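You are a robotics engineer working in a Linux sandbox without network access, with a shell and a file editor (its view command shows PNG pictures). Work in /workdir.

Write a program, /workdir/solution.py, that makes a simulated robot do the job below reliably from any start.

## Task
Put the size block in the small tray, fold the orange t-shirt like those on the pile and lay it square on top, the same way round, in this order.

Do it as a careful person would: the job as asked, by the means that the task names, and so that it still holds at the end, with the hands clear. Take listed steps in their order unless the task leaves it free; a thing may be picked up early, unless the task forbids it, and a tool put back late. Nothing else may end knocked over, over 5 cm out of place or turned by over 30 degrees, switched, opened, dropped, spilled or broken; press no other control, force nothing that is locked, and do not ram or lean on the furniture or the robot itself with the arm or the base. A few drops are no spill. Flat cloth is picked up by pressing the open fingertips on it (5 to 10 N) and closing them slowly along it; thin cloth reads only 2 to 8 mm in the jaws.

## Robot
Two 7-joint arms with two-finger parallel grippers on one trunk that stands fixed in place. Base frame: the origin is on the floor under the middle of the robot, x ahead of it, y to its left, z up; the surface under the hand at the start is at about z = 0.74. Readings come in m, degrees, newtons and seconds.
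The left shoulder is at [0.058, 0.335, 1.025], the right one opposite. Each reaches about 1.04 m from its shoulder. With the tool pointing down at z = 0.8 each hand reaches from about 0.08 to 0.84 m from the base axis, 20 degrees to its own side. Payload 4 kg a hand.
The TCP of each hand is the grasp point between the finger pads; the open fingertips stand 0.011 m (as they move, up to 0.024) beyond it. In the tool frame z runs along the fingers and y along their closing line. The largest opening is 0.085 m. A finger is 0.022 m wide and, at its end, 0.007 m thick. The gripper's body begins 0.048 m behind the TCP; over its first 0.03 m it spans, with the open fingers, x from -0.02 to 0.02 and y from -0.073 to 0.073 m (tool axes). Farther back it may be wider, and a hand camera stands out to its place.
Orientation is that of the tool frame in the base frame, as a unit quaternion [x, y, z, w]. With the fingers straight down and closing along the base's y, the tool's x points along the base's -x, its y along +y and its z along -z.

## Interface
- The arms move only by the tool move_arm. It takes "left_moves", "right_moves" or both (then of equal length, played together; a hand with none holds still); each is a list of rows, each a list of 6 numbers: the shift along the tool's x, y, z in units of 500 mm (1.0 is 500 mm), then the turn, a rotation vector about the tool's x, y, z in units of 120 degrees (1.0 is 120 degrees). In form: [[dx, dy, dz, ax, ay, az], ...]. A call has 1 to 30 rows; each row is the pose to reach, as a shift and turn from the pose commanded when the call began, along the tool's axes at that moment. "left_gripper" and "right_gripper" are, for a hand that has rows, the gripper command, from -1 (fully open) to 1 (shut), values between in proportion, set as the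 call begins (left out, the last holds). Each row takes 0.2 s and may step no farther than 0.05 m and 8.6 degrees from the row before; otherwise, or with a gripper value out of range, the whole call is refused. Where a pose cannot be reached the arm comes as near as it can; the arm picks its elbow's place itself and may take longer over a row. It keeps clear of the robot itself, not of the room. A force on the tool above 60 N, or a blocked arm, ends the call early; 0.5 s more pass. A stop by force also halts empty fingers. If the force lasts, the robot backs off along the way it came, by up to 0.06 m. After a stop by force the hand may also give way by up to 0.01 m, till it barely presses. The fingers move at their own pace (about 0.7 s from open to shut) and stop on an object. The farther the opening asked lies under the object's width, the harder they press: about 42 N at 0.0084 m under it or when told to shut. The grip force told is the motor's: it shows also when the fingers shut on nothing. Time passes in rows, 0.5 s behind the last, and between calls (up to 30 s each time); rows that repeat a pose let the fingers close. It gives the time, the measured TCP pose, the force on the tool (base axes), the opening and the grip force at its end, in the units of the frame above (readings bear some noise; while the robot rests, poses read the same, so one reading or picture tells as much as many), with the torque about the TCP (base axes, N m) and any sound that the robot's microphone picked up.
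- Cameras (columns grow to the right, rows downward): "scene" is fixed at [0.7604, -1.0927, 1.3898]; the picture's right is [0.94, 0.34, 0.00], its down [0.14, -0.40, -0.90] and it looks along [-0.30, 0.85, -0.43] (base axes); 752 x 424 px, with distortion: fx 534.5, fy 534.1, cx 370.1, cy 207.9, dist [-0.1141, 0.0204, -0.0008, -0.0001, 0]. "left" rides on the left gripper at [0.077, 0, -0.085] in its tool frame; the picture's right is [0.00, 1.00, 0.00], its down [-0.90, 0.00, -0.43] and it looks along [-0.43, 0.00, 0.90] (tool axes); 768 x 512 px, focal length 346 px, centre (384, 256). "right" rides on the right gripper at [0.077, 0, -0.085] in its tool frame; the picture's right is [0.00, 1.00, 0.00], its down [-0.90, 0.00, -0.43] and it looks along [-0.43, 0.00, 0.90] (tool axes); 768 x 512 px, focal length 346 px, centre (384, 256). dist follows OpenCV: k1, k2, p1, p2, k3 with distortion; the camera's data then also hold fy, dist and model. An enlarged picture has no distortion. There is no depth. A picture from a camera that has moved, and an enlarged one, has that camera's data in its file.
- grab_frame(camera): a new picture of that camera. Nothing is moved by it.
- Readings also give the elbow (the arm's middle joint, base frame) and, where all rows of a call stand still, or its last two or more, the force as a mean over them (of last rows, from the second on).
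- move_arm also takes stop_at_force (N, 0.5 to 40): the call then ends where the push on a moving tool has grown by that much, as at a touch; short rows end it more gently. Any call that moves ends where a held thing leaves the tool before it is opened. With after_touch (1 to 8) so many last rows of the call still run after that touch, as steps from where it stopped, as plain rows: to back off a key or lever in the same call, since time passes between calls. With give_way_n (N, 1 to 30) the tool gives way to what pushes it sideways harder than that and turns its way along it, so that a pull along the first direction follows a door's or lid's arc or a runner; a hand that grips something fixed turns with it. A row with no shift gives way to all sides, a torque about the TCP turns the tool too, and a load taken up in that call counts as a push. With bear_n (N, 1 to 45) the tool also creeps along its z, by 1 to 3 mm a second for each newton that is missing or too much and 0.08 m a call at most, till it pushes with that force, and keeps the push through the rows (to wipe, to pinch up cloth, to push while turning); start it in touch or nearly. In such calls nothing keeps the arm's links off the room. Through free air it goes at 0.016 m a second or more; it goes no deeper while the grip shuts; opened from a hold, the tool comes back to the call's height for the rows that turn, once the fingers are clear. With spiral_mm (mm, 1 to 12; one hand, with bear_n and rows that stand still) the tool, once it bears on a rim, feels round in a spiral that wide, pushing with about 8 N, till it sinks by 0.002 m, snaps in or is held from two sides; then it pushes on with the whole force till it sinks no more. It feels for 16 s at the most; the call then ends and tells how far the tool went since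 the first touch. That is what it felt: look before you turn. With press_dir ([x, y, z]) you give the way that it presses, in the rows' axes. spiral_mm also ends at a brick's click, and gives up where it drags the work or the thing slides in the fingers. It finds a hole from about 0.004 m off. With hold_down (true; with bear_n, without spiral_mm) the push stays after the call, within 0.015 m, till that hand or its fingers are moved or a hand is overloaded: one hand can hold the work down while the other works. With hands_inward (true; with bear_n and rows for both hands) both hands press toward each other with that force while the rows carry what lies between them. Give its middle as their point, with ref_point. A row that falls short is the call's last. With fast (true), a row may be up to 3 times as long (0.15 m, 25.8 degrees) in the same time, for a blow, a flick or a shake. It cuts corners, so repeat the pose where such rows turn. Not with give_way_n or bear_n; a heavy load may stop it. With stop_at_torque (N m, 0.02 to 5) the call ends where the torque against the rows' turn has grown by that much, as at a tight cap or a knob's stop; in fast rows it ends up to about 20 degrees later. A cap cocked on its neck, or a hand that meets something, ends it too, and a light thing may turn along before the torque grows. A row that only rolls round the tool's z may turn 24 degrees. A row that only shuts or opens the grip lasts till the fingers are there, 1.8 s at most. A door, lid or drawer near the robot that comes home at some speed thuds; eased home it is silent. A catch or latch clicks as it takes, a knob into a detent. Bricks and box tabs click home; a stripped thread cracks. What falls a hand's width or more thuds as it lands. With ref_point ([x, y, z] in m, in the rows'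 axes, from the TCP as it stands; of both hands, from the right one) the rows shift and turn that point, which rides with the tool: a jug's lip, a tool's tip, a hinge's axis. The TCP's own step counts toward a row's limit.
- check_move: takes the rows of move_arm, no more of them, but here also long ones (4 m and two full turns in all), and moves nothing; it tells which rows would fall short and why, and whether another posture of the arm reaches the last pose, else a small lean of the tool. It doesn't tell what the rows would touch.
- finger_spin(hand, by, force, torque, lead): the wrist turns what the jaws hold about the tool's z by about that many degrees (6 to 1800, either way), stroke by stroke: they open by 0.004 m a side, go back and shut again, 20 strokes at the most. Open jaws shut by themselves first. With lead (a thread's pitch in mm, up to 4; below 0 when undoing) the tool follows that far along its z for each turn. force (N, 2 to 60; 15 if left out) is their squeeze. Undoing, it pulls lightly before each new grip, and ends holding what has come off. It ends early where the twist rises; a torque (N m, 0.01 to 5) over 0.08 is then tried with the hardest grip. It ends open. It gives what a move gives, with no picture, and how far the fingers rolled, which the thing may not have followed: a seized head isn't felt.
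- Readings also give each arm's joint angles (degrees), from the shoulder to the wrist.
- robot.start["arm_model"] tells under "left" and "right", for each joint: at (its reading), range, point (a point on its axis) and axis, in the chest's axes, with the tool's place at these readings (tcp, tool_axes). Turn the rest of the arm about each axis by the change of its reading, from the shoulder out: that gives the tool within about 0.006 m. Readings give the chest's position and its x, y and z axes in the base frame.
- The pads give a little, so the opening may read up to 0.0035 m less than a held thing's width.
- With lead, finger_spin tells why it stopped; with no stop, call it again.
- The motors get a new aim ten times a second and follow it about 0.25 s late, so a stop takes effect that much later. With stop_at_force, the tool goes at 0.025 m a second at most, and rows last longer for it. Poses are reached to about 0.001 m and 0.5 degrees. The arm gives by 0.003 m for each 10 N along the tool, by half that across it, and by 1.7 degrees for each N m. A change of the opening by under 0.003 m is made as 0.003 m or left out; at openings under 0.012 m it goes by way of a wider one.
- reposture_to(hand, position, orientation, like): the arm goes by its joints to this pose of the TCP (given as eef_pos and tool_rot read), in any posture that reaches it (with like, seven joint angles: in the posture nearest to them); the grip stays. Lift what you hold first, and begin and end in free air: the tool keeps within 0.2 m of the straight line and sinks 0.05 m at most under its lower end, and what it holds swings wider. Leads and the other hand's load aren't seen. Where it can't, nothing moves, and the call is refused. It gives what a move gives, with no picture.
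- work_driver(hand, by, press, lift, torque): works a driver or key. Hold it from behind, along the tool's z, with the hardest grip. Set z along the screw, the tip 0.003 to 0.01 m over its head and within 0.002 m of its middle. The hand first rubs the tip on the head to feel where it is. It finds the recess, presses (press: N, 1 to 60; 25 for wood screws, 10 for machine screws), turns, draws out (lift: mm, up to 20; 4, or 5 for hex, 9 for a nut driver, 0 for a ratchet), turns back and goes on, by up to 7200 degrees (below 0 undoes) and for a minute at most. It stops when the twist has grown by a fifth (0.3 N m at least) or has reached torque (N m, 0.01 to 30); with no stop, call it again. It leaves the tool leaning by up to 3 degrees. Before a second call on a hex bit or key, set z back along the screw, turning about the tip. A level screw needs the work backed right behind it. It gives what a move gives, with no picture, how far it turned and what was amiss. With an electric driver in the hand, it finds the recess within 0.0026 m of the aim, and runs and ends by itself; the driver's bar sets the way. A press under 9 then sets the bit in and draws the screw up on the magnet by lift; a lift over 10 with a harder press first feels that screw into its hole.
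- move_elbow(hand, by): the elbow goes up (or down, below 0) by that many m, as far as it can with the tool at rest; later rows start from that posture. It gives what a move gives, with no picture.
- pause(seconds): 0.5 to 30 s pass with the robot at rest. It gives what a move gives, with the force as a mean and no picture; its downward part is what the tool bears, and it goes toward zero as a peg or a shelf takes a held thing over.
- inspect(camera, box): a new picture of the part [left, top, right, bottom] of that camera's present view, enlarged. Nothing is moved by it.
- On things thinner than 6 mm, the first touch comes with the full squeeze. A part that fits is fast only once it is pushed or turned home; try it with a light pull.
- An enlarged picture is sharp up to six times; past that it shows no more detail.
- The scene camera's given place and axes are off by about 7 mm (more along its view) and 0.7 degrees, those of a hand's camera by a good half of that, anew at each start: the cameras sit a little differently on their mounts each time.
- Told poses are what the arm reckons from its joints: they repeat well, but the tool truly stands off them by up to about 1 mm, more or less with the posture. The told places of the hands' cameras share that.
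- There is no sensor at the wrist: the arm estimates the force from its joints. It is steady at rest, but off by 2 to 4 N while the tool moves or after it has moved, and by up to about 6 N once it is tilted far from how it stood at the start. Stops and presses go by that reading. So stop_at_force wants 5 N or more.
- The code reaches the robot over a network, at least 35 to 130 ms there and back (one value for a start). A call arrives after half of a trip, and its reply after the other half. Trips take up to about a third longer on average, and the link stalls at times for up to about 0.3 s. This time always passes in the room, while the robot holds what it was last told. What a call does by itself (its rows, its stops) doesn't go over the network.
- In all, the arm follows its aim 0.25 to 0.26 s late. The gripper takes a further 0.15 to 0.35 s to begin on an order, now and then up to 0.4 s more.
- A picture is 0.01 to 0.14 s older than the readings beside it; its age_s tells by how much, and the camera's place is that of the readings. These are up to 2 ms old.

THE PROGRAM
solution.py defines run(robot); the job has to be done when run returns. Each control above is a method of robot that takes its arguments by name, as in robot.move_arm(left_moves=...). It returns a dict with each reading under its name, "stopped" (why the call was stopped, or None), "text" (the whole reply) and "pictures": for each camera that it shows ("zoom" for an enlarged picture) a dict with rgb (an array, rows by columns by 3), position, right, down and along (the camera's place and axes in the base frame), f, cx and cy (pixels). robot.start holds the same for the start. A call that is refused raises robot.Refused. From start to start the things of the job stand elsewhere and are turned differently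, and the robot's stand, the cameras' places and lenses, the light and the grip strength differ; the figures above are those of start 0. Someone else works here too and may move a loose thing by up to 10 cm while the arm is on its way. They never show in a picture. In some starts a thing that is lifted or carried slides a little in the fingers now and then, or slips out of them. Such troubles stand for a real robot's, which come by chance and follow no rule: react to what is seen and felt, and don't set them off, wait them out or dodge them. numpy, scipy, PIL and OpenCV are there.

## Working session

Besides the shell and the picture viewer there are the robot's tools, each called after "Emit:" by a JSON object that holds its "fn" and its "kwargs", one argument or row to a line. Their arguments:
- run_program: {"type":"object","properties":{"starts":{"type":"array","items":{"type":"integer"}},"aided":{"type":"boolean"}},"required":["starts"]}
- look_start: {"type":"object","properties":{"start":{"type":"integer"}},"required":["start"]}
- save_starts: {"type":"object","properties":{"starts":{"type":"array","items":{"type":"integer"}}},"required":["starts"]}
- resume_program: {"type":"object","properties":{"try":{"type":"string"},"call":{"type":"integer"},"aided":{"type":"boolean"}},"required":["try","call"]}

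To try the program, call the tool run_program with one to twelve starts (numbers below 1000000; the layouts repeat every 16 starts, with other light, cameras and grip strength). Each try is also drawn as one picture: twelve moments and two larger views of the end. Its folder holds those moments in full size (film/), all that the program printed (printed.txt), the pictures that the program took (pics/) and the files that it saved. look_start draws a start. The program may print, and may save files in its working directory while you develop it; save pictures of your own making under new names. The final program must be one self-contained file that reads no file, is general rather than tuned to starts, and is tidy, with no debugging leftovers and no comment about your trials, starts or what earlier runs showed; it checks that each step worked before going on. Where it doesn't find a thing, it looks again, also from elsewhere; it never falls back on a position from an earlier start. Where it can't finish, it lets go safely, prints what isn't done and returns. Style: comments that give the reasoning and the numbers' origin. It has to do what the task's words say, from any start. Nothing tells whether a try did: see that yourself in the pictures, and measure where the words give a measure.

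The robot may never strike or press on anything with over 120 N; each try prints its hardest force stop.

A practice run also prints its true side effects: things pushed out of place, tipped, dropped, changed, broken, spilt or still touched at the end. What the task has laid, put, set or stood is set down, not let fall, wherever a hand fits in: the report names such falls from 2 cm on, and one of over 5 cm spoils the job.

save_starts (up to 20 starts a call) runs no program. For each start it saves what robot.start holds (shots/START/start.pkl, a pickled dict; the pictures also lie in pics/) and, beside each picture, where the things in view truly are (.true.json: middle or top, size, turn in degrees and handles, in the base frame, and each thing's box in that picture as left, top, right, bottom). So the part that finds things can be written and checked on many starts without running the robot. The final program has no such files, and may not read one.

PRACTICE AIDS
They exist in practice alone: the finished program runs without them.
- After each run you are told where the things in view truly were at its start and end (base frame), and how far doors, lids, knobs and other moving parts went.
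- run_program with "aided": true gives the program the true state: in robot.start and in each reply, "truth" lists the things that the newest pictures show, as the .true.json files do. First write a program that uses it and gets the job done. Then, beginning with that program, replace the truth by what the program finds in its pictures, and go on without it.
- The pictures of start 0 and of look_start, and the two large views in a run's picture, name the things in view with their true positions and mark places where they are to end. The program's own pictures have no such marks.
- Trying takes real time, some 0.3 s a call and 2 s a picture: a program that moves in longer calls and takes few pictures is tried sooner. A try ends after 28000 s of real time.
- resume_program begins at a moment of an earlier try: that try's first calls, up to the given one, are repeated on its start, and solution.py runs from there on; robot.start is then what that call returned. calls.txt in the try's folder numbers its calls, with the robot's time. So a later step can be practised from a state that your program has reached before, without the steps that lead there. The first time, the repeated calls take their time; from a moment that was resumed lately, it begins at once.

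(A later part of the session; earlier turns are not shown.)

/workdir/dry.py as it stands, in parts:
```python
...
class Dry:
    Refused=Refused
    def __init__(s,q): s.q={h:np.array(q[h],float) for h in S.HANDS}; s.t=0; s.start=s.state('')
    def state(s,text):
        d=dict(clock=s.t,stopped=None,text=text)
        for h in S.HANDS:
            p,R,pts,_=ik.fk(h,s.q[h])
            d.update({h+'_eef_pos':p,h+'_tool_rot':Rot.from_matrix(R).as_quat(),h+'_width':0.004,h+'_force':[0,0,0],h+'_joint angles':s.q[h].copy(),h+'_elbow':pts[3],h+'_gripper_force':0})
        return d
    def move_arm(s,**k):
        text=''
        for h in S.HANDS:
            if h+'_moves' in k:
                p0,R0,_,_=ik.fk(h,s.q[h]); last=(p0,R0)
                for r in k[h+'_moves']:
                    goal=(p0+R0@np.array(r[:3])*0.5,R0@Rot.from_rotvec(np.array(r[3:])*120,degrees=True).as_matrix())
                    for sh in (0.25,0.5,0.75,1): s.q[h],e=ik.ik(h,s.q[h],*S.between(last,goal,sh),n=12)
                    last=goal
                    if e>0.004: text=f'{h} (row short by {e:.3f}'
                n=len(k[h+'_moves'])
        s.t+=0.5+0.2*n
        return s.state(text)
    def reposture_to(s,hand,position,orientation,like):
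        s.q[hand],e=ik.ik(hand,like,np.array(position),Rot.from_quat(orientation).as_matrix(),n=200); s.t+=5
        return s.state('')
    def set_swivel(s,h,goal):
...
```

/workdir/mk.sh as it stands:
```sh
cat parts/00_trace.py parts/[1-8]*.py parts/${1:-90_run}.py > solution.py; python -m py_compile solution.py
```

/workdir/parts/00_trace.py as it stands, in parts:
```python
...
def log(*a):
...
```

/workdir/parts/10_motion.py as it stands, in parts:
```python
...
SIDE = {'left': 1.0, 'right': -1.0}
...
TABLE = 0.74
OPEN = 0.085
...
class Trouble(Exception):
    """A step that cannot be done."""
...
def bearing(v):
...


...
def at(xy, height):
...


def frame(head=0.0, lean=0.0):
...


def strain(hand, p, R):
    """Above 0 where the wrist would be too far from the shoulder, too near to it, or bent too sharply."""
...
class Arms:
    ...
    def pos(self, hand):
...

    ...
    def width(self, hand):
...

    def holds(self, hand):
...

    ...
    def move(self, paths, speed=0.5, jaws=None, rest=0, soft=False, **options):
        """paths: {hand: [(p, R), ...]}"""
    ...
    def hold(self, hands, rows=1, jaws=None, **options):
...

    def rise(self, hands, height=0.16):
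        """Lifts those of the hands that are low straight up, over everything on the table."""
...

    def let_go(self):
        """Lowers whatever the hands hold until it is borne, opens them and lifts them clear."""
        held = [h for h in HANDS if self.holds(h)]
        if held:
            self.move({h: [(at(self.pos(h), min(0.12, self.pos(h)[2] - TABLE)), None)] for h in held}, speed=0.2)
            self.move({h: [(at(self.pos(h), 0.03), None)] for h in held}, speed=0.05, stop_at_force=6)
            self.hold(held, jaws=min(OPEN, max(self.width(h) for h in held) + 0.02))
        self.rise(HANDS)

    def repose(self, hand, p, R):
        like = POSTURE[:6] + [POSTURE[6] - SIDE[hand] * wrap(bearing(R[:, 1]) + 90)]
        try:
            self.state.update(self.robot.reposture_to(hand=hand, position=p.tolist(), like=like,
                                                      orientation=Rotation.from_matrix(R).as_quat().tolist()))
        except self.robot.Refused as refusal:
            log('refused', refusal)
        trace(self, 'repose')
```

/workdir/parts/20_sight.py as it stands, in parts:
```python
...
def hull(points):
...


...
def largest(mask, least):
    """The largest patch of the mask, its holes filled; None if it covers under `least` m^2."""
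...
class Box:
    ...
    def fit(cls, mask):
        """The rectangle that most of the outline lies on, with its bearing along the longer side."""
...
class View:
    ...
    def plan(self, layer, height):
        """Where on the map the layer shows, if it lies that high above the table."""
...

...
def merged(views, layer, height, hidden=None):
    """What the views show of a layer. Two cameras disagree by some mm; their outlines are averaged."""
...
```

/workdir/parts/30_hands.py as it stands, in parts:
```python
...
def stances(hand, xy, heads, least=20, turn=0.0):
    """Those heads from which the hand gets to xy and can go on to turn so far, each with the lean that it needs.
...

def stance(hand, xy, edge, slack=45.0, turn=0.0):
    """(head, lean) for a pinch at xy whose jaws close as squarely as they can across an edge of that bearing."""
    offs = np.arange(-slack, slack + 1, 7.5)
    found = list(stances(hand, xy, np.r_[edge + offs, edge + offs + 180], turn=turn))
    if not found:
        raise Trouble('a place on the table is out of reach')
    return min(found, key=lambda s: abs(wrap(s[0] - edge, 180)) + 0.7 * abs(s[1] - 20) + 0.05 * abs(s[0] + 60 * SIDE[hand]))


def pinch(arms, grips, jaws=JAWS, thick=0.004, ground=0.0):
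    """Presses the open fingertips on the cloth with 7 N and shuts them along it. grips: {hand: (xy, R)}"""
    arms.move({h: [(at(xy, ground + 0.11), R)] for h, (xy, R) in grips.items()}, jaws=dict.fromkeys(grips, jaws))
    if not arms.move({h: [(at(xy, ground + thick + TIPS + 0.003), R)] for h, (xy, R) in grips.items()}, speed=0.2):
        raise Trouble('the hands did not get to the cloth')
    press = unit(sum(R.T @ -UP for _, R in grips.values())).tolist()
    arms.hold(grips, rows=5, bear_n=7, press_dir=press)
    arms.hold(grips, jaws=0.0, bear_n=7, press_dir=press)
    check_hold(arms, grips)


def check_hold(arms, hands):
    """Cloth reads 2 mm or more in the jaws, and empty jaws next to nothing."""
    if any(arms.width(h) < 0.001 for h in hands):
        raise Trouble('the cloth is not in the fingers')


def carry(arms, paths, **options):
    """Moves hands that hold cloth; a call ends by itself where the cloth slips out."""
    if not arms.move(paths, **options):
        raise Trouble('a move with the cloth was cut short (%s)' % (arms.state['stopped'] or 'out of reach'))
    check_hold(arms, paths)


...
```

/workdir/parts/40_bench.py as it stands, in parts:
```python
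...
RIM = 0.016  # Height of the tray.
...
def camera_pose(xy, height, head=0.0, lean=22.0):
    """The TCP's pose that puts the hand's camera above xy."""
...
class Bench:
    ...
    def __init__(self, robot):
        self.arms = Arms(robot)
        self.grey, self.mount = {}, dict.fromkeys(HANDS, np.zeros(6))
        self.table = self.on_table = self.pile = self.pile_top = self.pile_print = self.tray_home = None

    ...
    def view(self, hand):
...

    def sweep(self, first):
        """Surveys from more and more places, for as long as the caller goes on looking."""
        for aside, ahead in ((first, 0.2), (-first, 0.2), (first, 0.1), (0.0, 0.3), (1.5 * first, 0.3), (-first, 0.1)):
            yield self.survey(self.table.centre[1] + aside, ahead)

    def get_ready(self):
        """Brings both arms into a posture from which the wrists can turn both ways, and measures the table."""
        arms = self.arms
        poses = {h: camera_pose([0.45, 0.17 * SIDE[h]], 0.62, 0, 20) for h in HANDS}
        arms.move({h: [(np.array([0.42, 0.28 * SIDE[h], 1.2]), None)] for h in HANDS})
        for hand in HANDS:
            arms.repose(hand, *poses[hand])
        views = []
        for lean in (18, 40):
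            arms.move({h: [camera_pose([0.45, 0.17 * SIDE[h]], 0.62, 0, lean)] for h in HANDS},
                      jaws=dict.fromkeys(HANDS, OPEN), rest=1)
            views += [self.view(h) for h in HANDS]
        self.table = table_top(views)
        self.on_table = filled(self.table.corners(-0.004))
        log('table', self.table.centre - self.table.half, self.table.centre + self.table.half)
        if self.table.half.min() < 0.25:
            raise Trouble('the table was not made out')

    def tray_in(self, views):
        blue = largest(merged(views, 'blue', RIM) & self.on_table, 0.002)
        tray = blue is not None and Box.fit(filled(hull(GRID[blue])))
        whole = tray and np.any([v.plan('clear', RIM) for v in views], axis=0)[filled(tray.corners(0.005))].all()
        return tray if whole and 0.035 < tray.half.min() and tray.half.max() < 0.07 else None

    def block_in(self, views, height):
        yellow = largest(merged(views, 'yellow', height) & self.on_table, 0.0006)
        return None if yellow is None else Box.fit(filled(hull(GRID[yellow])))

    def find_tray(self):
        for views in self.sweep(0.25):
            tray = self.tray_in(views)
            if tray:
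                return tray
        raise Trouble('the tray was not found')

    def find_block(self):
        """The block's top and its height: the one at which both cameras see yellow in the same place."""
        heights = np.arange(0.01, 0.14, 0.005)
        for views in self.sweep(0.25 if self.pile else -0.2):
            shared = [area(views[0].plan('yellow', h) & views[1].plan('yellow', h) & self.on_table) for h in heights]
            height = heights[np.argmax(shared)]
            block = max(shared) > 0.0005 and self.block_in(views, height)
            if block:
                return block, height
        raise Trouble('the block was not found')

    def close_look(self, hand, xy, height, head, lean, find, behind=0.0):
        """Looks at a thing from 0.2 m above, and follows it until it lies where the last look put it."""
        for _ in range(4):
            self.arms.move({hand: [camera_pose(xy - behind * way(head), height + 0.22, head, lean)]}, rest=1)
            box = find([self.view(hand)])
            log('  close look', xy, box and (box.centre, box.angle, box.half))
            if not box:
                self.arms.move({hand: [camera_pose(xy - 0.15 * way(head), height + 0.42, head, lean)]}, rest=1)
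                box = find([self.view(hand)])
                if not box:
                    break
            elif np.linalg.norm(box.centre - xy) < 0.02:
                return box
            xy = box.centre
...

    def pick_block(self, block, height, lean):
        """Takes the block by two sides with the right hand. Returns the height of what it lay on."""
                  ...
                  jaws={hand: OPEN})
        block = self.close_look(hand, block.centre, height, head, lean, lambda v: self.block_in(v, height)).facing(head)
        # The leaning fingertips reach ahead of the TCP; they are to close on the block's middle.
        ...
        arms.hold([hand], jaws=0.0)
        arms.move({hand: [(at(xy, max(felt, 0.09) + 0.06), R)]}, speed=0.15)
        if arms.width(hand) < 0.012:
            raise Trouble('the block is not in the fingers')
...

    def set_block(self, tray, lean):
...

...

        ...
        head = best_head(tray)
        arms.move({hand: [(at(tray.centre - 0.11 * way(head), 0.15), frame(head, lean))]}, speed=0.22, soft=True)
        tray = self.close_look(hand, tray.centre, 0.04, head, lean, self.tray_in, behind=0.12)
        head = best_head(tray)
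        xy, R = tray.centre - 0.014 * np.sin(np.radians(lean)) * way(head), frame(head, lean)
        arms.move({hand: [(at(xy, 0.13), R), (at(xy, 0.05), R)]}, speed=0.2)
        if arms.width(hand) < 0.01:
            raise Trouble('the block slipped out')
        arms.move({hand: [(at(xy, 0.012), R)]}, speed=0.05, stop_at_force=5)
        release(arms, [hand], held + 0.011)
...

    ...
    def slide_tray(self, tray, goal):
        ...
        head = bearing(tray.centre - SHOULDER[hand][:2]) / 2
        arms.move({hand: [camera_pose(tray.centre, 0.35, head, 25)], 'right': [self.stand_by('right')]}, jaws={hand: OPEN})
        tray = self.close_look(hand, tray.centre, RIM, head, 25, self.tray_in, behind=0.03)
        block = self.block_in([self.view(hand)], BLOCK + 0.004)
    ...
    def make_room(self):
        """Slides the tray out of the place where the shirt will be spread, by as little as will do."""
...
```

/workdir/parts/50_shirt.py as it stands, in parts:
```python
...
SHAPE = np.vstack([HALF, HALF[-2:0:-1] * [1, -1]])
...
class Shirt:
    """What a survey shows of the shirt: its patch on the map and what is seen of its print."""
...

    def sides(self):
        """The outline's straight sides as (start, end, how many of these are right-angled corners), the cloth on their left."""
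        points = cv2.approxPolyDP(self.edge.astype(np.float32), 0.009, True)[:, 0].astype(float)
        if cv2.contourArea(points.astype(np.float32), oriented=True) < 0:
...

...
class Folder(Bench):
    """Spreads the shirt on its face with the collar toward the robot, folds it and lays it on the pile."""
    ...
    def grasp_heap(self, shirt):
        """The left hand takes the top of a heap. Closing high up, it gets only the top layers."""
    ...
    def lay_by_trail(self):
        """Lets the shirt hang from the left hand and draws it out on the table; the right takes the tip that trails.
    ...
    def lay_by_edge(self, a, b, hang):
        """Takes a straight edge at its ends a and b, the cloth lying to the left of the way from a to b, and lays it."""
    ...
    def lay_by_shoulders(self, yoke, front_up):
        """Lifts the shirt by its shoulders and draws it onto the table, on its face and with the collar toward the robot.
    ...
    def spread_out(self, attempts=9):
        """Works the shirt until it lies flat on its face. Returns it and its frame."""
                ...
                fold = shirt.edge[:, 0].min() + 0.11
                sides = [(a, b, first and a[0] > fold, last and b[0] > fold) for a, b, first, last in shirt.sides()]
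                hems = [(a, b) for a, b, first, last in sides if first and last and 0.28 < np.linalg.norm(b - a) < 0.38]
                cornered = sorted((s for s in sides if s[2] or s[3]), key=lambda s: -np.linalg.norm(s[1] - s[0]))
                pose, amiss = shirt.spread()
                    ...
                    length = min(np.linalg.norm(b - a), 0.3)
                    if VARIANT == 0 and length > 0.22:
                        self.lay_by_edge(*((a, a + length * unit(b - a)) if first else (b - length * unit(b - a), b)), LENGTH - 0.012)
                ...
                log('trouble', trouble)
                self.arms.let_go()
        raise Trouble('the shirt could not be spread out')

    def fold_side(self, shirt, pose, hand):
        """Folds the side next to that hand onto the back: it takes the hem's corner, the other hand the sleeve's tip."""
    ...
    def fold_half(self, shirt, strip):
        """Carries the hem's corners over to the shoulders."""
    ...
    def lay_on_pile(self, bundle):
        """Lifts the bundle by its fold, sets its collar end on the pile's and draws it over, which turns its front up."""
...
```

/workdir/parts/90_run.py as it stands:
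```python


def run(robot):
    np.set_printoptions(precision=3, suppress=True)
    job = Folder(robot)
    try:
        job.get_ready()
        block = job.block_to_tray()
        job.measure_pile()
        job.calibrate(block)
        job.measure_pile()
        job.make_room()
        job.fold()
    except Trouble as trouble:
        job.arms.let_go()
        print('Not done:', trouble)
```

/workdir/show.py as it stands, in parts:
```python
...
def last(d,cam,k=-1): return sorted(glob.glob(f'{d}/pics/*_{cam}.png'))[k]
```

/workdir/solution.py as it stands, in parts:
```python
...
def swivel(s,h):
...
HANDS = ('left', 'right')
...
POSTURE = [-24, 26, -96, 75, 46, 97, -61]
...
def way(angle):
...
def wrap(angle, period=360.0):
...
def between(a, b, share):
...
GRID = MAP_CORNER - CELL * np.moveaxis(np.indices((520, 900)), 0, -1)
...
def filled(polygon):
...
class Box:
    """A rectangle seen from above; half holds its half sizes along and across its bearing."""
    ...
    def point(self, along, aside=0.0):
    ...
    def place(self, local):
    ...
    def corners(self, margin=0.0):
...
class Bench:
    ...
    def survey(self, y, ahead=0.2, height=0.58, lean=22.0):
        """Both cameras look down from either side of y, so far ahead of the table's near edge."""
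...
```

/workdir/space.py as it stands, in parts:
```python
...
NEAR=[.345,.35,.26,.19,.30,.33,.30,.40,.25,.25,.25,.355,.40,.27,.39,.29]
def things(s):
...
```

View /workdir/v/a.png

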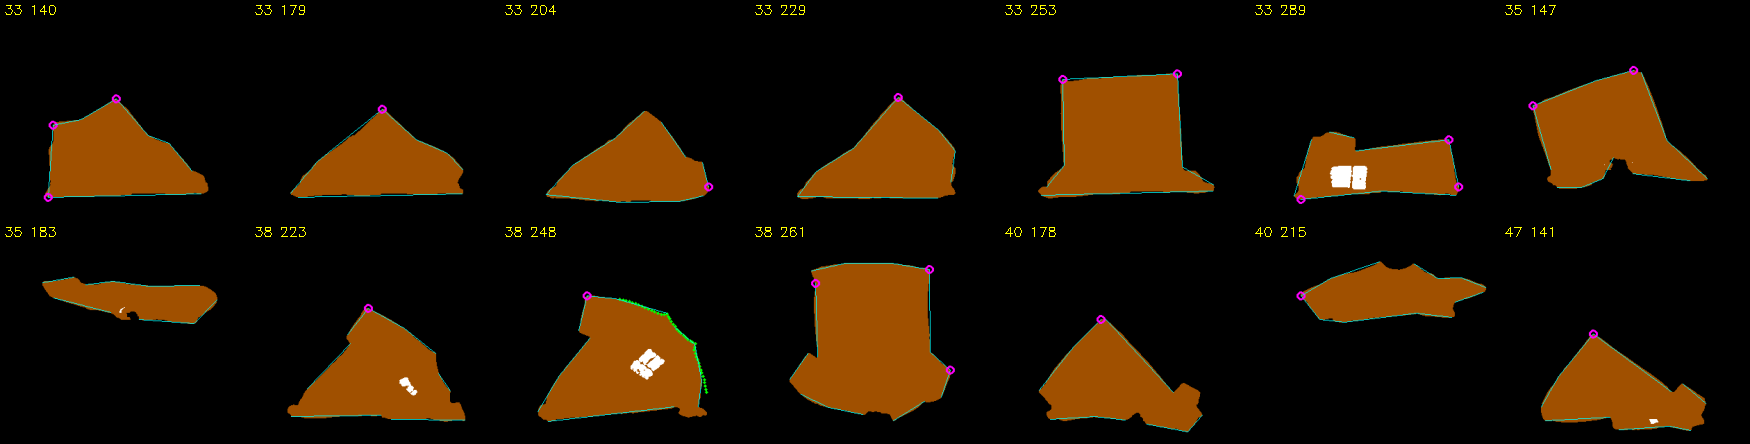

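```bash
cd /workdir; python - <<'E'
p='parts/50_shirt.py'; s=open(p).read()
s=s.replace("def sides(self):","def sides(self, slack):").replace("np.float32), 0.009, True)","np.float32), slack, True)")
s=s.replace("for a, b, first, last in shirt.sides()]","for slack in (0.009, 0.02) for a, b, first, last in shirt.sides(slack)]")
s=s.replace("cornered = sorted((s for s in sides if s[2] or s[3]), key=lambda s: -np.linalg.norm(s[1] - s[0]))","cornered = sorted((s for s in sides[:len(shirt.sides(0.009))] if s[2] or s[3]), key=lambda s: -np.linalg.norm(s[1] - s[0]))")
open(p,'w').write(s)
E
sed -i 's/shirt.sides()/shirt.sides(0.009)/' t5.py
cat >> dry.py <<'E'
    def move_elbow(s,hand,by):
        st=s.state(''); z=st[hand+'_elbow'][2]+by; sw=S.swivel(st,hand)
        for i in range(40):
            sw+=3*np.sign(-by)*np.sign(sw); st=s.set_swivel(hand,sw)
            if (st[hand+'_elbow'][2]-z)*by>=0 or abs(sw)<3: break
        s.t+=1; return st
E
python - <<'E'
s=open('/workdir/dry.py').read()
s=s.replace("s.t=0; s.start","s.t=0; s.shut={h:False for h in S.HANDS}; s.close=(9,0); s.start")
s=s.replace("h+'_gripper_force':0}","h+'_gripper_force':40*s.shut[h]}")
a=s.index("    def move_arm"); b=s.index("    def reposture_to")
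s=s[:a]+'''    def gap(s):
        """least distance between capsule models of the two arms"""
        pts={}
        for h in S.HANDS:
            p,R,P,_=ik.fk(h,s.q[h]); z=R[:,2]
            ball=[(p-0.0*z,0.02),(p+0.077*R[:,0]-0.085*z,0.03)]+[(p-d*z+a*R[:,1],0.028) for d in (0.06,0.09) for a in (-0.035,0.035)]+[(p-d*z,0.047) for d in (0.13,0.17,0.21,0.26,0.31)]
            ball+=[(P[3]+t*(P[5]-P[3]),0.055) for t in np.linspace(0,1,6)]
            pts[h]=(np.array([b[0] for b in ball]),np.array([b[1] for b in ball]))
        (a,ra),(b,rb)=pts.values()
        return (np.linalg.norm(a[:,None]-b[None],axis=-1)-ra[:,None]-rb[None]).min()
    def move_arm(s,**k):
        text=''; hs=[h for h in S.HANDS if h+'_moves' in k]; base={h:ik.fk(h,s.q[h])[:2] for h in hs}; last=dict(base)
        n=len(k[hs[0]+'_moves'])
        for i in range(n):
            for h in hs:
                p0,R0=base[h]; r=k[h+'_moves'][i]
                goal=(p0+R0@np.array(r[:3])*0.5,R0@Rot.from_rotvec(np.array(r[3:])*120,degrees=True).as_matrix())
                for sh in (0.33,0.67,1): s.q[h],e=ik.ik(h,s.q[h],*S.between(last[h],goal,sh),n=10)
                last[h]=goal
                if e>0.004: text=f'{h} (row {i} short by {e:.3f} q {np.round(s.q[h])}'
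            s.close=min(s.close,(s.gap(),s.t))
            if text: break
            if 'stop_at_force' in k and i>n/3: break
        for h in hs:
            if h+'_gripper' in k: s.shut[h]=k[h+'_gripper']>0.95
        s.t+=0.5+0.2*n
        if text: s.shorts.append((round(s.t,1),text))
        return s.state(text)
    shorts=[]
'''+s[b:]
open('/workdir/dry.py','w').write(s)
E
cat > t6.py <<'E'
import sys
from dry import *
from solution import *
from space import NEAR,things
np.set_printoptions(precision=3,suppress=True)
V=len(sys.argv)>3
S.log=print if V else (lambda *a:None)
def make(l):
    D=Dry({h:POSTURE for h in HANDS}); D.shorts=[]; job=Folder(D); T=things(l)
    job.table=Box((NEAR[l]+0.3125,-0.14),0,(0.3125,0.6)); job.view=lambda h:None
    P=T['folded orange t-shirt']; 
    import json,glob
    tr=[t for f in glob.glob(f'shots/{l}/pics/*.true.json') for t in (lambda j:j if isinstance(j,list) else j['things'])(json.load(open(f))) if t['name']=='folded orange t-shirt']
    P=max(tr,key=lambda t:t['centre'][2]); yaw=[v for k,v in P.items() if 'yaw' in k or 'turn' in k][0]
    job.pile=Box(P['centre'][:2],yaw+90,(0.118,0.106)); job.pile_top=0.06
    job.survey(job.lane)
    return D,job,T
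def flat(pose,shape=SHAPE): return Shirt(filled(pose.place(shape)),np.zeros(GRID.shape[:2],bool))
def case(job,T,name):
    c=np.array([job.near+0.3,job.lane])
    if name=='heap':
        sh=flat(Box(T['orange t-shirt']['centre'][:2],0),Box((0,0),0,(0.08,0.08)).corners())
        job.shirt_in=lambda v:flat(Box((max(job.near+0.2,0.46),job.lane+0.1),0),Box((0,0),0,(0.05,0.22)).corners())
        job.grasp_heap(sh); job.lay_by_trail()
    elif name.startswith('sh'):
        a,front=name[2:-1],name[-1]=='f'; a=float(a)
        job.lay_by_shoulders(Box(c-(0.24 if abs(wrap(a,180))<5 else 0.16)*way(a),a),front)
    elif name.startswith('edge'):
        a=float(name[4:]); m=c+(0.2 if a==0 else 0.0)*way(a); d=way(a+90)
        job.lay_by_edge(m-0.165*d,m+0.165*d,0.47)
    elif name=='fold':
        pose=Box((job.collar_x,job.lane),0)
        job.fold_side(flat(pose),pose,'left'); job.survey(job.lane); job.fold_side(flat(pose),pose,'right'); job.survey(job.lane)
        strip=Box(pose.point(0.245),0,(0.24,0.105)); job.fold_half(flat(Box((0,0),0),strip.corners()),strip); job.survey(job.lane,0.1)
        job.lay_on_pile(Box(pose.point(0.125),0,(0.12,0.105)))
    job.survey(job.lane)
for l in map(int,sys.argv[1].split(',')):
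    for name in sys.argv[2].split(','):
        D,job,T=make(l); t=D.t; err=''
        try: case(job,T,name)
        except Trouble as e: err=str(e)
        print(l,name,'t %.0f'%(D.t-t),'gap %.3f@%.0f'%D.close,'sw',[round(swivel(job.arms.state,h)) for h in HANDS],err,D.shorts[:1],flush=True)
E
sh mk.sh; time python t6.py 15 heap,sh135f,sh135b,sh180f,sh180b,sh0b,sh90f,sh90b,edge0,edge45,edge-45,fold
```

```text
15 heap t 41 gap 0.154@0 sw [19, -20]  []
15 sh135f t 22 gap 0.154@0 sw [21, -15]  []
15 sh135b t 21 gap 0.081@6 sw [-32, 46]  []
15 sh180f t 20 gap 0.154@0 sw [17, 4]  []
15 sh180b t 23 gap 0.055@8 sw [60, -6]  []
15 sh0b t 21 gap 0.154@0 sw [17, 5]  []
15 sh90f t 21 gap 0.001@1 sw [48, 7]  []
15 sh90b t 20 gap 0.082@1 sw [18, 60]  []
15 edge0 t 22 gap 0.122@12 sw [28, 10]  []
15 edge45 t 21 gap 0.121@12 sw [33, 7]  []
15 edge-45 t 20 gap 0.111@1 sw [51, -18]  []
15 fold t 77 gap 0.012@38 sw [-26, 6]  []
real	0m29.263s
user	0m29.308s
sys	0m0.119s
```

```bash
cd /workdir; C=heap,sh135f,sh135b,sh180f,sh180b,sh0b,sh90f,sh90b,edge0,edge45,edge-45,fold; (python t6.py 0,1,2,3,5 $C > d1.txt &  python t6.py 7,9,11,12,14 $C > d2.txt; wait); cat d1.txt d2.txt | awk '{g=$6; sub(/@.*/,"",g); if (g<0.03 || $0 !~ /\]  \[\]$/) print}' | cut -c1-220
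```

```text
0 sh135b t 21 gap 0.012@7 sw [18, 52]  []
0 sh90f t 20 gap -0.020@6 sw [57, 22]  []
0 fold t 73 gap 0.024@38 sw [17, 24]  []
1 sh135b t 21 gap 0.002@12 sw [18, 54]  []
1 sh90f t 20 gap -0.009@6 sw [58, 23]  []
1 fold t 71 gap 0.024@43 sw [13, 24]  []
2 fold t 76 gap 0.010@38 sw [0, 22]  []
3 fold t 85 gap 0.009@43 sw [-11, 8]  []
5 sh90f t 0 gap 0.154@0 sw [50, 55] a place on the table is out of reach []
5 fold t 76 gap 0.019@43 sw [25, 11]  []Traceback (most recent call last):
  File "/workdir/t6.py", line 39, in <module>
    D,job,T=make(l); t=D.t; err=''
            ~~~~^^^
  File "/workdir/t6.py", line 14, in make
    P=max(tr,key=lambda t:t['centre'][2]); yaw=[v for k,v in P.items() if 'yaw' in k or 'turn' in k][0]
ValueError: max() iterable argument is empty
```

```bash
cd /workdir; cat space.py | head -30; python - <<'E'
from space import *
for l in range(16):
    T=things(l); print(l,NEAR[l],{k[:8]:(v['centre'][:2],[x for kk,x in v.items() if 'yaw' in kk]) for k,v in T.items() if k in('folded orange t-shirt','small tray','orange t-shirt')})
E
```

```text
import numpy as np,json,glob,cv2
NEAR=[.345,.35,.26,.19,.30,.33,.30,.40,.25,.25,.25,.355,.40,.27,.39,.29]
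def things(s):
    T={}
    for f in glob.glob(f'/workdir/shots/{s}/pics/*.true.json'):
        d=json.load(open(f))['things']
        for t in d:
            k=t['name']
            if 'centre' not in t: continue
            if k.startswith('folded'):
                if k in T and T[k]['centre'][2]>t['centre'][2]: continue
            T[k]=t
    if 'folded orange t-shirt' not in T:
        b=T['size block']; y=b['yaw']-8; a=np.radians(y+90); T['folded orange t-shirt']=dict(centre=[b['centre'][0]+0.025*np.cos(a),b['centre'][1]+0.025*np.sin(a),0.792],size=[0.215,0.244,0.021],yaw=y)
    return T
def rect(t):
    a=np.radians(t['yaw']); R=np.array([[np.cos(a),-np.sin(a)],[np.sin(a),np.cos(a)]])
    return np.array(t['centre'][:2])+np.array([[1,1],[1,-1],[-1,-1],[-1,1]])*np.array(t['size'][:2])/2@R.T
H=np.array([(0.06,0),(0.154,0.05),(0.27,0.14),(0.203,0.225),(0.175,0.2),(0.18,0.48)])
SH=np.vstack([H,(H*[-1,1])[::-1]])-[0,0.24]
def dense(P,d=0.015):
    return np.vstack([np.linspace(a,b,max(2,int(np.linalg.norm(b-a)/d)),endpoint=False) for a,b in zip(P,np.roll(P,-1,0))])
if __name__=='__main__':
    from mont import mont
    ims=[]
    res=0.005
    px=lambda P:np.round(np.stack([(0.8-P[...,1])/res,(1.1-P[...,0])/res],-1)).astype(int)
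    for s in range(16):
        T=things(s); m=np.full((220,340),255,np.uint8)
        for k in('small tray','folded orange t-shirt'): cv2.fillPoly(m,[px(rect(T[k]))],0)
0 0.345 {'orange t': ([0.632, -0.028], []), 'folded o': ([0.571, -0.35], [-68.0]), 'small tr': ([0.448, 0.259], [-38.0])}
1 0.35 {'orange t': ([0.617, 0.048], []), 'folded o': ([0.547, -0.325], [-115.0]), 'small tr': ([0.512, 0.411], [18.0])}
2 0.26 {'orange t': ([0.477, 0.123], []), 'small tr': ([0.333, 0.297], [6.0]), 'folded o': ([0.46, -0.329], [-104.0])}
3 0.19 {'orange t': ([0.489, -0.071], []), 'small tr': ([0.442, 0.114], [-14.0]), 'folded o': ([0.52, -0.554], [-66.0])}
4 0.3 {'orange t': ([0.488, 0.038], []), 'small tr': ([0.57, 0.349], [17.0]), 'folded o': ([0.558, -0.332], [-77.0])}
5 0.33 {'orange t': ([0.669, -0.149], []), 'folded o': ([0.596, -0.514], [-96.0]), 'small tr': ([0.678, 0.17], [-1.0])}
6 0.3 {'orange t': ([0.481, -0.01], []), 'folded o': ([0.594, -0.306], [-74.0]), 'small tr': ([0.505, 0.349], [20.0])}
7 0.4 {'orange t': ([0.592, -0.001], []), 'small tr': ([0.5, 0.166], [16.0]), 'folded o': ([np.float64(0.6859657383688644), np.float64(-0.4453083989060736)], [-93.0])}
8 0.25 {'orange t': ([0.496, -0.068], []), 'folded o': ([0.486, -0.425], [-105.0]), 'small tr': ([0.396, 0.263], [2.0])}
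9 0.25 {'orange t': ([0.426, -0.18], []), 'folded o': ([0.54, -0.532], [-80.0]), 'small tr': ([0.365, 0.067], [23.0])}
10 0.25 {'orange t': ([0.501, -0.061], []), 'small tr': ([0.475, 0.221], [27.0]), 'folded o': ([0.593, -0.424], [-105.0])}
11 0.355 {'orange t': ([0.538, -0.094], []), 'folded o': ([0.589, -0.338], [-96.0]), 'small tr': ([0.601, 0.315], [30.0])}
12 0.4 {'orange t': ([0.711, -0.076], []), 'folded o': ([0.615, -0.42], [-114.0]), 'small tr': ([0.607, 0.243], [5.0])}
13 0.27 {'orange t': ([0.529, -0.011], []), 'small tr': ([0.478, 0.226], [-11.0]), 'folded o': ([0.556, -0.392], [-81.0])}
14 0.39 {'orange t': ([0.666, -0.119], []), 'small tr': ([0.591, 0.211], [7.0]), 'folded o': ([np.float64(0.7111481456572267), np.float64(-0.386529523872437)], [-75.0])}
15 0.29 {'orange t': ([0.584, -0.053], []), 'small tr': ([0.568, 0.302], [-32.0]), 'folded o': ([0.654, -0.477], [-82.0])}
```

```bash
cd /workdir; python - <<'E'
s=open('t6.py').read()
a=s.index("    import json,glob"); b=s.index("    job.pile=")
s=s[:a]+"    yaw=P['yaw']\n"+s[b:]
open('t6.py','w').write(s)
E
C=heap,sh135f,sh135b,sh180f,sh180b,sh0b,sh90f,sh90b,edge0,edge45,edge-45,fold; (python t6.py 7,9,11 $C > d1.txt &  python t6.py 12,14 $C > d2.txt; wait); cat d1.txt d2.txt | awk '{g=$6; sub(/@.*/,"",g); if (g<0.03 || $0 !~ /\]  \[\]$/) print}' | cut -c1-220
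```

```text
7 sh135f t 0 gap 0.154@0 sw [56, 56] a place on the table is out of reach []
7 sh135b t 0 gap 0.154@0 sw [56, 56] a place on the table is out of reach []
7 sh90f t 0 gap 0.154@0 sw [56, 56] a place on the table is out of reach []
9 sh90f t 20 gap 0.024@1 sw [46, 6]  []
9 fold t 76 gap 0.010@38 sw [-23, 12]  []
11 sh135b t 21 gap 0.007@12 sw [19, 52]  []
11 sh90f t 20 gap -0.003@6 sw [56, 22]  []
11 fold t 75 gap 0.024@38 sw [16, 23]  []
12 sh135f t 0 gap 0.154@0 sw [56, 56] a place on the table is out of reach []
12 sh135b t 0 gap 0.154@0 sw [56, 56] a place on the table is out of reach []
12 sh90f t 20 gap -0.011@6 sw [57, 21]  []
14 sh135f t 0 gap 0.154@0 sw [56, 55] a place on the table is out of reach []
14 sh135b t 0 gap 0.154@0 sw [56, 55] a place on the table is out of reach []
14 sh90f t 20 gap -0.022@6 sw [57, 21]  []
```

```bash
cd /workdir; awk '/^lane/{n++} n>=1' runs/020_start34/log.txt | head -16 | cut -c1-330; echo; sed -n 1,22p runs/020_start41/log.txt | cut -c1-250; echo;  awk '/^tray/{n++} n==4' runs/020_start37/log.txt | cut -c1-250; awk '/^tray/{n++} n==1' runs/020_start32/log.txt | cut -c1-250
```

```text
lane 0.10399377852371988 room now -0.146462 then 0.025 [0.33 0.47]
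    93.5 w 159 move 2 rows  l [0.411, 0.347, 1.212] F0.5 w0.0852 r [0.411, 0.068, 1.212] F4.0 w0.0848
tray [0.334 0.299] 6.16935438184876 goal [0.33 0.47] 0.0
    96.7 w 164 move 7 rows  l [0.3, 0.301, 0.98] F-0.3 w0.0852 r [0.381, -0.578, 1.199] F1.3 w0.0848
   100.6 w 169 move 3 rows  l [0.271, 0.302, 0.867] F0.6 w0.0852 r [0.38, -0.578, 1.2] F0.1 w0.0848
  close look [0.334 0.299] None
   106.4 w 177 move 8 rows  l [0.189, 0.308, 1.001] F-0.6 w0.0852 r [0.38, -0.578, 1.2] F2.5 w0.0848 left hand out of reach, approached as far as the arm can: row 2 (row 2: joint 3 at its end (1 is at the shoulder); short by 0.019 m and 3.0 degrees)
   109.7 w 182 move 3 rows  l [0.268, 0.301, 0.865] F0.5 w0.0852 r [0.38, -0.578, 1.2] F1.3 w0.0848
  close look [0.332 0.298] None
   113.6 w 189 move 8 rows  l [0.166, 0.31, 1.038] F-0.2 w0.0852 r [0.38, -0.578, 1.2] F2.0 w0.0848 left hand out of reach, approached as far as the arm can: row 3 (row 3: the arm would meet the robot's body; short by 0.005 m and 3.0 degrees)
   114.6 w 192 move 9 rows  l [0.166, 0.31, 1.038] F-0.2 w0.0852 r [0.38, -0.578, 1.2] F2.1 w0.0848 left hand out of reach, approached as far as the arm can: row 1 (row 1: the arm would meet the robot's body; short by 0.002 m and 20.0 degrees)
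  close look [0.331 0.299] (array([0.332, 0.298]), 5.9536364966084205, array([0.057, 0.046]))
  tray grip 0.01 95.9536364966084 (np.float64(0.0), np.float64(-0.05481096822730715)) 10 -5.953636496608425
   116.2 w 196 move 30 rows  l [0.166, 0.309, 1.038] F-0.2 w0.0188 r [0.38, -0.578, 1.2] F2.1 w0.0848 left hand out of reach, approached as far as the arm can: row 1 (row 1: the arm would meet the robot's body; short by 0.0 m and 6.0 degrees)
   117.0 w 199 move 30 rows  l [0.166, 0.31, 1.038] F-0.2 w0.0188 r [0.38, -0.578, 1.2] F2.2 w0.0848 left hand out of reach, approached as far as the arm can: row 1 (row 1: the arm would meet the robot's body; short by 0.001 m and 6.0 degrees)
   118.3 w 200 hold 0.016  l [0.166, 0.31, 1.038] F-0.1 w0.0156 r [0.38, -0.578, 1.2] F2.0 w0.0848

     2.6 w   4 move 4 rows  l [0.42, 0.28, 1.2] F0.2 w0.0852 r [0.419, -0.28, 1.2] F-1.3 w0.0852
    13.5 w  16 repose  l [0.406, 0.17, 1.254] F-0.8 w0.0852 r [0.42, -0.28, 1.2] F-1.6 w0.0852
    21.5 w  29 repose  l [0.407, 0.17, 1.254] F-1.4 w0.0852 r [0.406, -0.17, 1.253] F-1.2 w0.0852
    22.6 w  31 move 2 rows  l [0.403, 0.17, 1.255] F-1.0 w0.0852 r [0.404, -0.17, 1.256] F-0.7 w0.0852
    24.5 w  35 move 3 rows  l [0.446, 0.169, 1.246] F-0.4 w0.0852 r [0.446, -0.171, 1.245] F-1.7 w0.0852
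table [ 0.251 -0.837] [0.877 0.353]
    26.1 w  40 move 2 rows  l [0.411, 0.149, 1.212] F-0.6 w0.0852 r [0.411, -0.131, 1.212] F-1.9 w0.0852
    29.1 w  46 move 6 rows  l [0.409, -0.302, 1.212] F-0.8 w0.0852 r [0.411, -0.583, 1.212] F-1.5 w0.0852
tray [0.364 0.069] 21.811141243247445 [0.058 0.05 ] block [ 0.518 -0.542] 106.69980174939008 [0.027 0.021] 0.05999999999999999
    34.4 w  55 move 9 rows  l [0.383, 0.578, 1.198] F0.5 w0.0852 r [0.485, -0.552, 0.99] F-0.1 w0.0852
    35.5 w  57 move 2 rows  l [0.383, 0.578, 1.198] F-0.4 w0.0852 r [0.485, -0.552, 0.911] F-0.9 w0.0852
  close look [ 0.518 -0.542] (array([ 0.517, -0.542]), 107.92817635639568, array([0.027, 0.022]))
    36.6 w  60 move 2 rows  l [0.383, 0.579, 1.198] F0.3 w0.0852 r [0.511, -0.543, 0.84] F-0.1 w0.0803
    38.5 w  63 move 7 rows stopped in row 4 (right hand): the force on the tool changed by as much as was asked; the commanded pose now lies on the row's line, as far along as the tool got l [0.383, 0.578, 1.198] F0.3 w0.0852 r [0.513, -0.543, 0.818]
    39.3 w  65 move 1 rows  l [0.383, 0.578, 1.198] F0.4 w0.0852 r [0.511, -0.543, 0.824] F-2.1 w0.0803
    41.2 w  70 hold 0.0  l [0.383, 0.578, 1.198] F0.0 w0.0852 r [0.511, -0.544, 0.825] F-1.7 w0.0501
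    42.5 w  74 move 3 rows  l [0.383, 0.578, 1.198] F0.1 w0.0852 r [0.511, -0.543, 0.89] F-1.4 w0.0501
    48.2 w  83 move 22 rows  l [0.383, 0.578, 1.198] F-0.5 w0.0852 r [0.263, 0.026, 0.891] F-0.6 w0.0501
    49.3 w  86 move 2 rows  l [0.383, 0.578, 1.198] F-0.2 w0.0852 r [0.222, 0.008, 0.891] F-1.8 w0.0501
  close look [0.364 0.069] None
    51.2 w  90 move 4 rows  l [0.383, 0.578, 1.198] F0.9 w0.0852 r [0.193, -0.002, 1.09] F-2.5 w0.0501
    53.0 w  95 move 4 rows  l [0.383, 0.578, 1.198] F-0.1 w0.0852 r [0.225, 0.004, 0.891] F-1.4 w0.0501

tray [0.682 0.17 ] -1.2632378494931569 [0.056 0.047] block [ 0.573 -0.513] 90.75777437350612 [0.026 0.02 ] 0.07499999999999998
    74.8 w 122 move 9 rows  l [0.38, 0.579, 1.202] F-2.6 w0.0852 r [0.539, -0.514, 1.005] F2.9 w0.0852
    75.8 w 124 move 2 rows  l [0.381, 0.579, 1.201] F-2.3 w0.0852 r [0.539, -0.512, 0.925] F1.7 w0.0852
  close look [ 0.573 -0.513] (array([ 0.576, -0.515]), 91.05693041962377, array([0.026, 0.021]))
    77.4 w 126 move 2 rows  l [0.38, 0.579, 1.201] F-2.1 w0.0852 r [0.57, -0.515, 0.855] F2.8 w0.0772
    79.8 w 131 move 8 rows stopped in row 6 (right hand): the force on the tool changed by as much as was asked; the commanded pose now lies on the row's line, as far along as the tool got l [0.381, 0.579, 1.201] F-1.7 w0.0852 r [0.571, -0.516, 0.818
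    80.5 w 133 move 1 rows  l [0.381, 0.579, 1.201] F-1.8 w0.0852 r [0.569, -0.514, 0.825] F1.5 w0.0772
    82.4 w 138 hold 0.0  l [0.381, 0.579, 1.201] F-1.8 w0.0852 r [0.569, -0.514, 0.826] F1.9 w0.0499
    83.8 w 141 move 3 rows stopped in row 3 (right hand): the held thing left the tool; the commanded pose is now the measured one l [0.38, 0.579, 1.201] F-2.0 w0.0852 r [0.57, -0.515, 0.889] F2.6 w0.0336 stopped in row 3 (right hand): the held thing
    89.1 w 148 move 24 rows  l [0.381, 0.579, 1.201] F-1.3 w0.0852 r [0.573, 0.172, 0.89] F3.7 w0.0000
    90.2 w 150 move 2 rows  l [0.38, 0.579, 1.201] F-1.4 w0.0852 r [0.527, 0.172, 0.891] F2.8 w0.0000
  close look [0.682 0.17 ] None
    91.7 w 153 move 4 rows  l [0.38, 0.579, 1.201] F-1.3 w0.0852 r [0.498, 0.173, 1.091] F2.8 w0.0000
    93.2 w 157 move 4 rows  l [0.381, 0.579, 1.201] F-1.3 w0.0852 r [0.532, 0.171, 0.89] F2.4 w0.0000
  close look [0.685 0.17 ] None
    94.7 w 160 move 4 rows  l [0.38, 0.579, 1.201] F-1.1 w0.0852 r [0.501, 0.174, 1.09] F3.1 w0.0000
    96.2 w 163 move 4 rows  l [0.381, 0.579, 1.201] F-1.0 w0.0852 r [0.529, 0.173, 0.89] F2.3 w0.0000
  close look [0.685 0.17 ] None
    97.8 w 167 move 4 rows  l [0.38, 0.579, 1.201] F-0.9 w0.0852 r [0.502, 0.173, 1.092] F2.4 w0.0000
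    99.4 w 170 move 4 rows  l [0.381, 0.579, 1.201] F-0.4 w0.0852 r [0.531, 0.173, 0.889] F2.7 w0.0000
  close look [0.685 0.17 ] None
   100.9 w 173 move 4 rows  l [0.38, 0.579, 1.201] F-0.1 w0.0852 r [0.502, 0.173, 1.091] F3.3 w0.0000
trouble a thing is no longer where it was seen
   104.1 w 179 move 6 rows  l [0.518, 0.15, 1.213] F-0.3 w0.0852 r [0.517, -0.132, 1.213] F2.2 w0.0852
   105.3 w 182 move 2 rows  l [0.517, 0.148, 1.212] F-0.6 w0.0852 r [0.517, -0.132, 1.212] F3.0 w0.0852
   108.5 w 188 move 7 rows  l [0.519, -0.353, 1.212] F-1.1 w0.0852 r [0.518, -0.633, 1.213] F1.5 w0.0852
tray [0.444 0.261] 140.93626860117496 [0.059 0.046] block [ 0.546 -0.363] 118.39883013885145 [0.027 0.021] 0.05999999999999999
    35.6 w  55 move 8 rows  l [0.379, 0.579, 1.201] F1.1 w0.0853 r [0.516, -0.379, 0.991] F0.0 w0.0853
    36.7 w  57 move 2 rows  l [0.379, 0.579, 1.201] F1.0 w0.0853 r [0.515, -0.379, 0.911] F0.0 w0.0853
  close look [ 0.546 -0.363] (array([ 0.548, -0.366]), 118.58896995968695, array([0.028, 0.023]))
    38.1 w  59 move 2 rows  l [0.379, 0.579, 1.201] F0.5 w0.0853 r [0.543, -0.368, 0.839] F-0.1 w0.0812
    40.1 w  63 move 7 rows stopped in row 4 (right hand): the force on the tool changed by as much as was asked; the commanded pose now lies on the row's line, as far along as the tool got l [0.379, 0.579, 1.201] F-0.1 w0.0853 r [0.544, -0.369, 0.817
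    41.7 w  66 move 1 rows  l [0.379, 0.579, 1.201] F0.0 w0.0853 r [0.543, -0.368, 0.824] F-1.7 w0.0812
    43.9 w  73 hold 0.0  l [0.379, 0.579, 1.201] F0.0 w0.0853 r [0.543, -0.368, 0.824] F0.2 w0.0500
    45.1 w  76 move 3 rows  l [0.379, 0.579, 1.201] F0.0 w0.0853 r [0.543, -0.368, 0.89] F-0.4 w0.0500
    48.9 w  82 move 20 rows stopped in row 16 (right hand): the held thing left the tool; the commanded pose is now the measured one l [0.379, 0.579, 1.201] F0.2 w0.0853 r [0.404, 0.083, 0.892] F-0.3 w0.0104 heard: thud stopped in row 16 (right hand)
    50.0 w  84 move 2 rows  l [0.379, 0.579, 1.201] F0.5 w0.0853 r [0.35, 0.14, 0.89] F-0.1 w0.0000
  close look [0.444 0.261] (array([0.448, 0.254]), 142.6463455655594, array([0.056, 0.047]))
    52.2 w  88 move 6 rows  l [0.379, 0.579, 1.201] F0.7 w0.0853 r [0.444, 0.249, 0.79] F-0.5 w0.0000
trouble the block slipped out
    53.4 w  90 move 2 rows  l [0.379, 0.579, 1.201] F0.2 w0.0853 r [0.444, 0.249, 0.901] F0.5 w0.0000
    56.2 w  93 move 6 rows  l [0.507, 0.247, 1.212] F1.8 w0.0853 r [0.506, -0.036, 1.211] F-0.9 w0.0853
    57.7 w  97 move 2 rows  l [0.508, 0.245, 1.213] F1.4 w0.0853 r [0.508, -0.035, 1.212] F-0.8 w0.0853
```

```bash
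cd /workdir; python - <<'E'
p='parts/10_motion.py'; s=open(p).read()
a=s.index("    def let_go(self):"); b=s.index("    def repose(")
s=s[:a]+s[b:]
open(p,'w').write(s)

p='parts/30_hands.py'; s=open(p).read()
a=s.index("def stance(hand"); b=s.index("def pinch")
s=s[:a]+'''def stance(hand, xy, edge, turn=0.0):
    """(head, lean) for a pinch at xy whose jaws close as squarely as they can across an edge of that bearing."""
    found = list(stances(hand, xy, edge + np.arange(0, 360, 7.5), turn=turn))
    if not found:
        raise Trouble('a place on the table is out of reach')
    return min(found, key=lambda s: abs(wrap(s[0] - edge, 180)) + 0.7 * abs(s[1] - 20) + 0.05 * abs(s[0] + 60 * SIDE[hand]))


'''+s[b:]
s=s.replace("raise Trouble('a move with the cloth was cut short (%s)'","raise Trouble('a move was cut short (%s)'").replace("'the cloth is not in the fingers'","'the fingers are empty'")
s=s.replace('"""Moves hands that hold cloth; a call ends by itself where the cloth slips out."""','"""Moves hands that hold something; a call ends by itself where it slips out."""')
open(p,'w').write(s)

p='parts/40_bench.py'; s=open(p).read()
s=s.replace('''    def sweep(self, first):''','''    def let_go(self):
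        """Sets whatever the hands hold down on the free middle of the table, and lifts them clear."""
        arms = self.arms
        held = [h for h in HANDS if arms.holds(h)]
        if held:
            middle = np.mean([arms.pos(h)[:2] for h in held], axis=0)
            shift = np.array([self.near + 0.2, self.lane if self.pile_print is not None else self.table.centre[1]]) - middle
            # What is still on the table is let go where it is.
            if max(arms.pos(h)[2] for h in held) > TABLE + 0.06:
                arms.move({h: [(at(arms.pos(h)[:2] + shift, z), None) for z in (max(arms.pos(h)[2] - TABLE, 0.15), 0.1)] for h in held}, speed=0.2)
                arms.move({h: [(at(arms.pos(h), 0.024), None)] for h in held}, speed=0.05, stop_at_force=6)
            arms.hold(held, jaws=min(OPEN, max(arms.width(h) for h in held) + 0.02))
        arms.rise(HANDS)

    def sweep(self, first):''')
s=s.replace("self.arms.let_go()","self.let_go()")
a=s.index("    def block_in("); b=s.index("    def find_tray")
s=s[:a]+'''    def above_table(self, height):
        """The part of the map where something that high is seen against the table, not the floor or the wall."""
        return filled(self.table.corners(-0.004 - 0.9 * height))

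    def block_in(self, views, height):
        yellow = largest(merged(views, 'yellow', height) & self.above_table(height), 0.0006)
        block = yellow is not None and Box.fit(filled(hull(GRID[yellow])))
        return block if block and block.half.max() < 0.04 else None

'''+s[b:]
s=s.replace("views[1].plan('yellow', h) & self.on_table)","views[1].plan('yellow', h) & self.above_table(h))")
s=s.replace("merged(views, 'blue', RIM) & self.on_table","merged(views, 'blue', RIM) & self.above_table(0)")
s=s.replace("        self.on_table = filled(self.table.corners(-0.004))\n","").replace("self.table = self.on_table = ","self.table = ")
a=s.index("    def close_look("); b=s.index("    def pick_block")
s=s[:a]+'''    def close_look(self, hand, xy, height, head, find):
        """Looks at a thing from 0.24 m above, and follows it until it lies where the last look put it."""
        def look(distance):
            # The thing is kept 20 degrees above the picture's middle, away from the fingers.
            poses = [camera_pose(xy - distance * np.tan(np.radians(lean - 5)) * way(head), height + distance, head, lean)
                     for lean in (15, 5, 25, 35, 45)]
            self.arms.move({hand: [min(poses, key=lambda pose: max(strain(hand, *pose), 0))]}, speed=0.22 if self.arms.holds(hand) else 0.5, rest=1)
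            return find([self.view(hand)])

        for _ in range(4):
            box = look(0.24)
            log('  close look', xy, box and (box.centre, box.angle, box.half))
            if box and np.linalg.norm(box.centre - xy) < 0.02:
                return box
            box = box or look(0.45)
            if not box:
                break
            xy = box.centre
        raise Trouble('a thing is no longer where it was seen')

'''+s[b:]
s=s.replace("self.close_look(hand, block.centre, height, head, lean, lambda v","self.close_look(hand, block.centre, height, head, lambda v")
s=s.replace("""        arms.move({hand: [(at(xy, max(felt, 0.09) + 0.06), R)]}, speed=0.15)
""","""        carry(arms, {hand: [(at(xy, max(felt, 0.09) + 0.06), R)]}, speed=0.15)
""")
s=s.replace("""        arms.move({hand: [(at(tray.centre - 0.11 * way(head), 0.15), frame(head, lean))]}, speed=0.22, soft=True)
        tray = self.close_look(hand, tray.centre, 0.04, head, lean, self.tray_in, behind=0.12)
""","""        carry(arms, {hand: [(at(tray.centre - 0.11 * way(head), 0.15), frame(head, lean))]}, speed=0.22, soft=True)
        tray = self.close_look(hand, tray.centre, 0.04, head, self.tray_in)
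""")
s=s.replace("""        arms.move({hand: [(at(xy, 0.13), R), (at(xy, 0.05), R)]}, speed=0.2)
        if arms.width(hand) < 0.01:
            raise Trouble('the block slipped out')
""","""        carry(arms, {hand: [(at(xy, 0.13), R), (at(xy, 0.05), R)]}, speed=0.2)
""")
s=s.replace("tray = self.close_look(hand, tray.centre, RIM, head, 25, self.tray_in, behind=0.03)","tray = self.close_look(hand, tray.centre, RIM, head, self.tray_in)")
s=s.replace("arms.move({hand: [camera_pose(tray.centre, 0.35, head, 25)], 'right'","arms.move({hand: [camera_pose(tray.centre, 0.4, head, 15)], 'right'")
open(p,'w').write(s)

p='parts/50_shirt.py'; s=open(p).read()
import re
s=re.sub(r", slack=\d+","",s); s=s.replace("self.arms.let_go()","self.let_go()")
open(p,'w').write(s)
p='parts/90_run.py'; s=open(p).read(); s=s.replace("job.arms.let_go()","job.let_go()"); open(p,'w').write(s)

import pickle,numpy as np
from space import things
tab=[]
for l in range(16):
    d=pickle.load(open(f'shots/{l}/start.pkl','rb')); P=things(l)['folded orange t-shirt']
    tab.append((d['left_eef_pos'][:2]+d['right_eef_pos'][:2],[float(x) for x in P['centre'][:2]],P['yaw']))
open('parts/xs.py','w').write('''

LAYOUTS = %r


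def setup(robot):
    """experiments only: skip the block, take the pile from the table above"""
    np.set_printoptions(precision=3, suppress=True)
    job = Folder(robot)
    key = np.r_[robot.start['left_eef_pos'][:2], robot.start['right_eef_pos'][:2]]
    l = int(np.argmin([np.linalg.norm(key - t[0]) for t in LAYOUTS]))
    job.get_ready()
    job.pile, job.pile_top = Box(LAYOUTS[l][1], LAYOUTS[l][2] + 90, (0.118, 0.106)), 0.06
    job.pile_print = job.pile.point(-0.043)
    log('layout', l); log('pile', job.pile.centre, job.pile.angle, job.pile.half - 0.004)
    job.block_in = lambda views, h: Box(job.tray_in(views).centre, 0, (0.001, 0.001))
    job.make_room()
    return job, l
''' % tab)
open('parts/x3.py','w').write(open('parts/xs.py').read()+'''

def run(robot):
    global VARIANT
    job, l = setup(robot)
    VARIANT = {0: 0, 1: 1, 2: 0, 3: 1, 4: 2, 5: 0, 6: 2, 7: 1, 9: 2, 11: 0, 12: 1, 14: 2}[l]
    log('variant', VARIANT)
    try:
        job.spread_out(3)
        print('flat')
    except Trouble as t:
        print(t)
''')
E
sed -i 's/if VARIANT == 0 and length > 0.22/if VARIANT != 1 and length > 0.22/' parts/50_shirt.py; sh mk.sh x3; python t6.py 7 heap,sh135f,sh135b,sh90f,edge45
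```

```text
7 heap t 41 gap 0.154@0 sw [24, 22]  []
7 sh135f t 22 gap 0.150@16 sw [34, 19]  []
7 sh135b t 21 gap 0.026@7 sw [32, 56]  []
7 sh90f t 20 gap -0.018@6 sw [57, 19]  []
7 edge45 t 18 gap 0.099@6 sw [45, 62]  []
```

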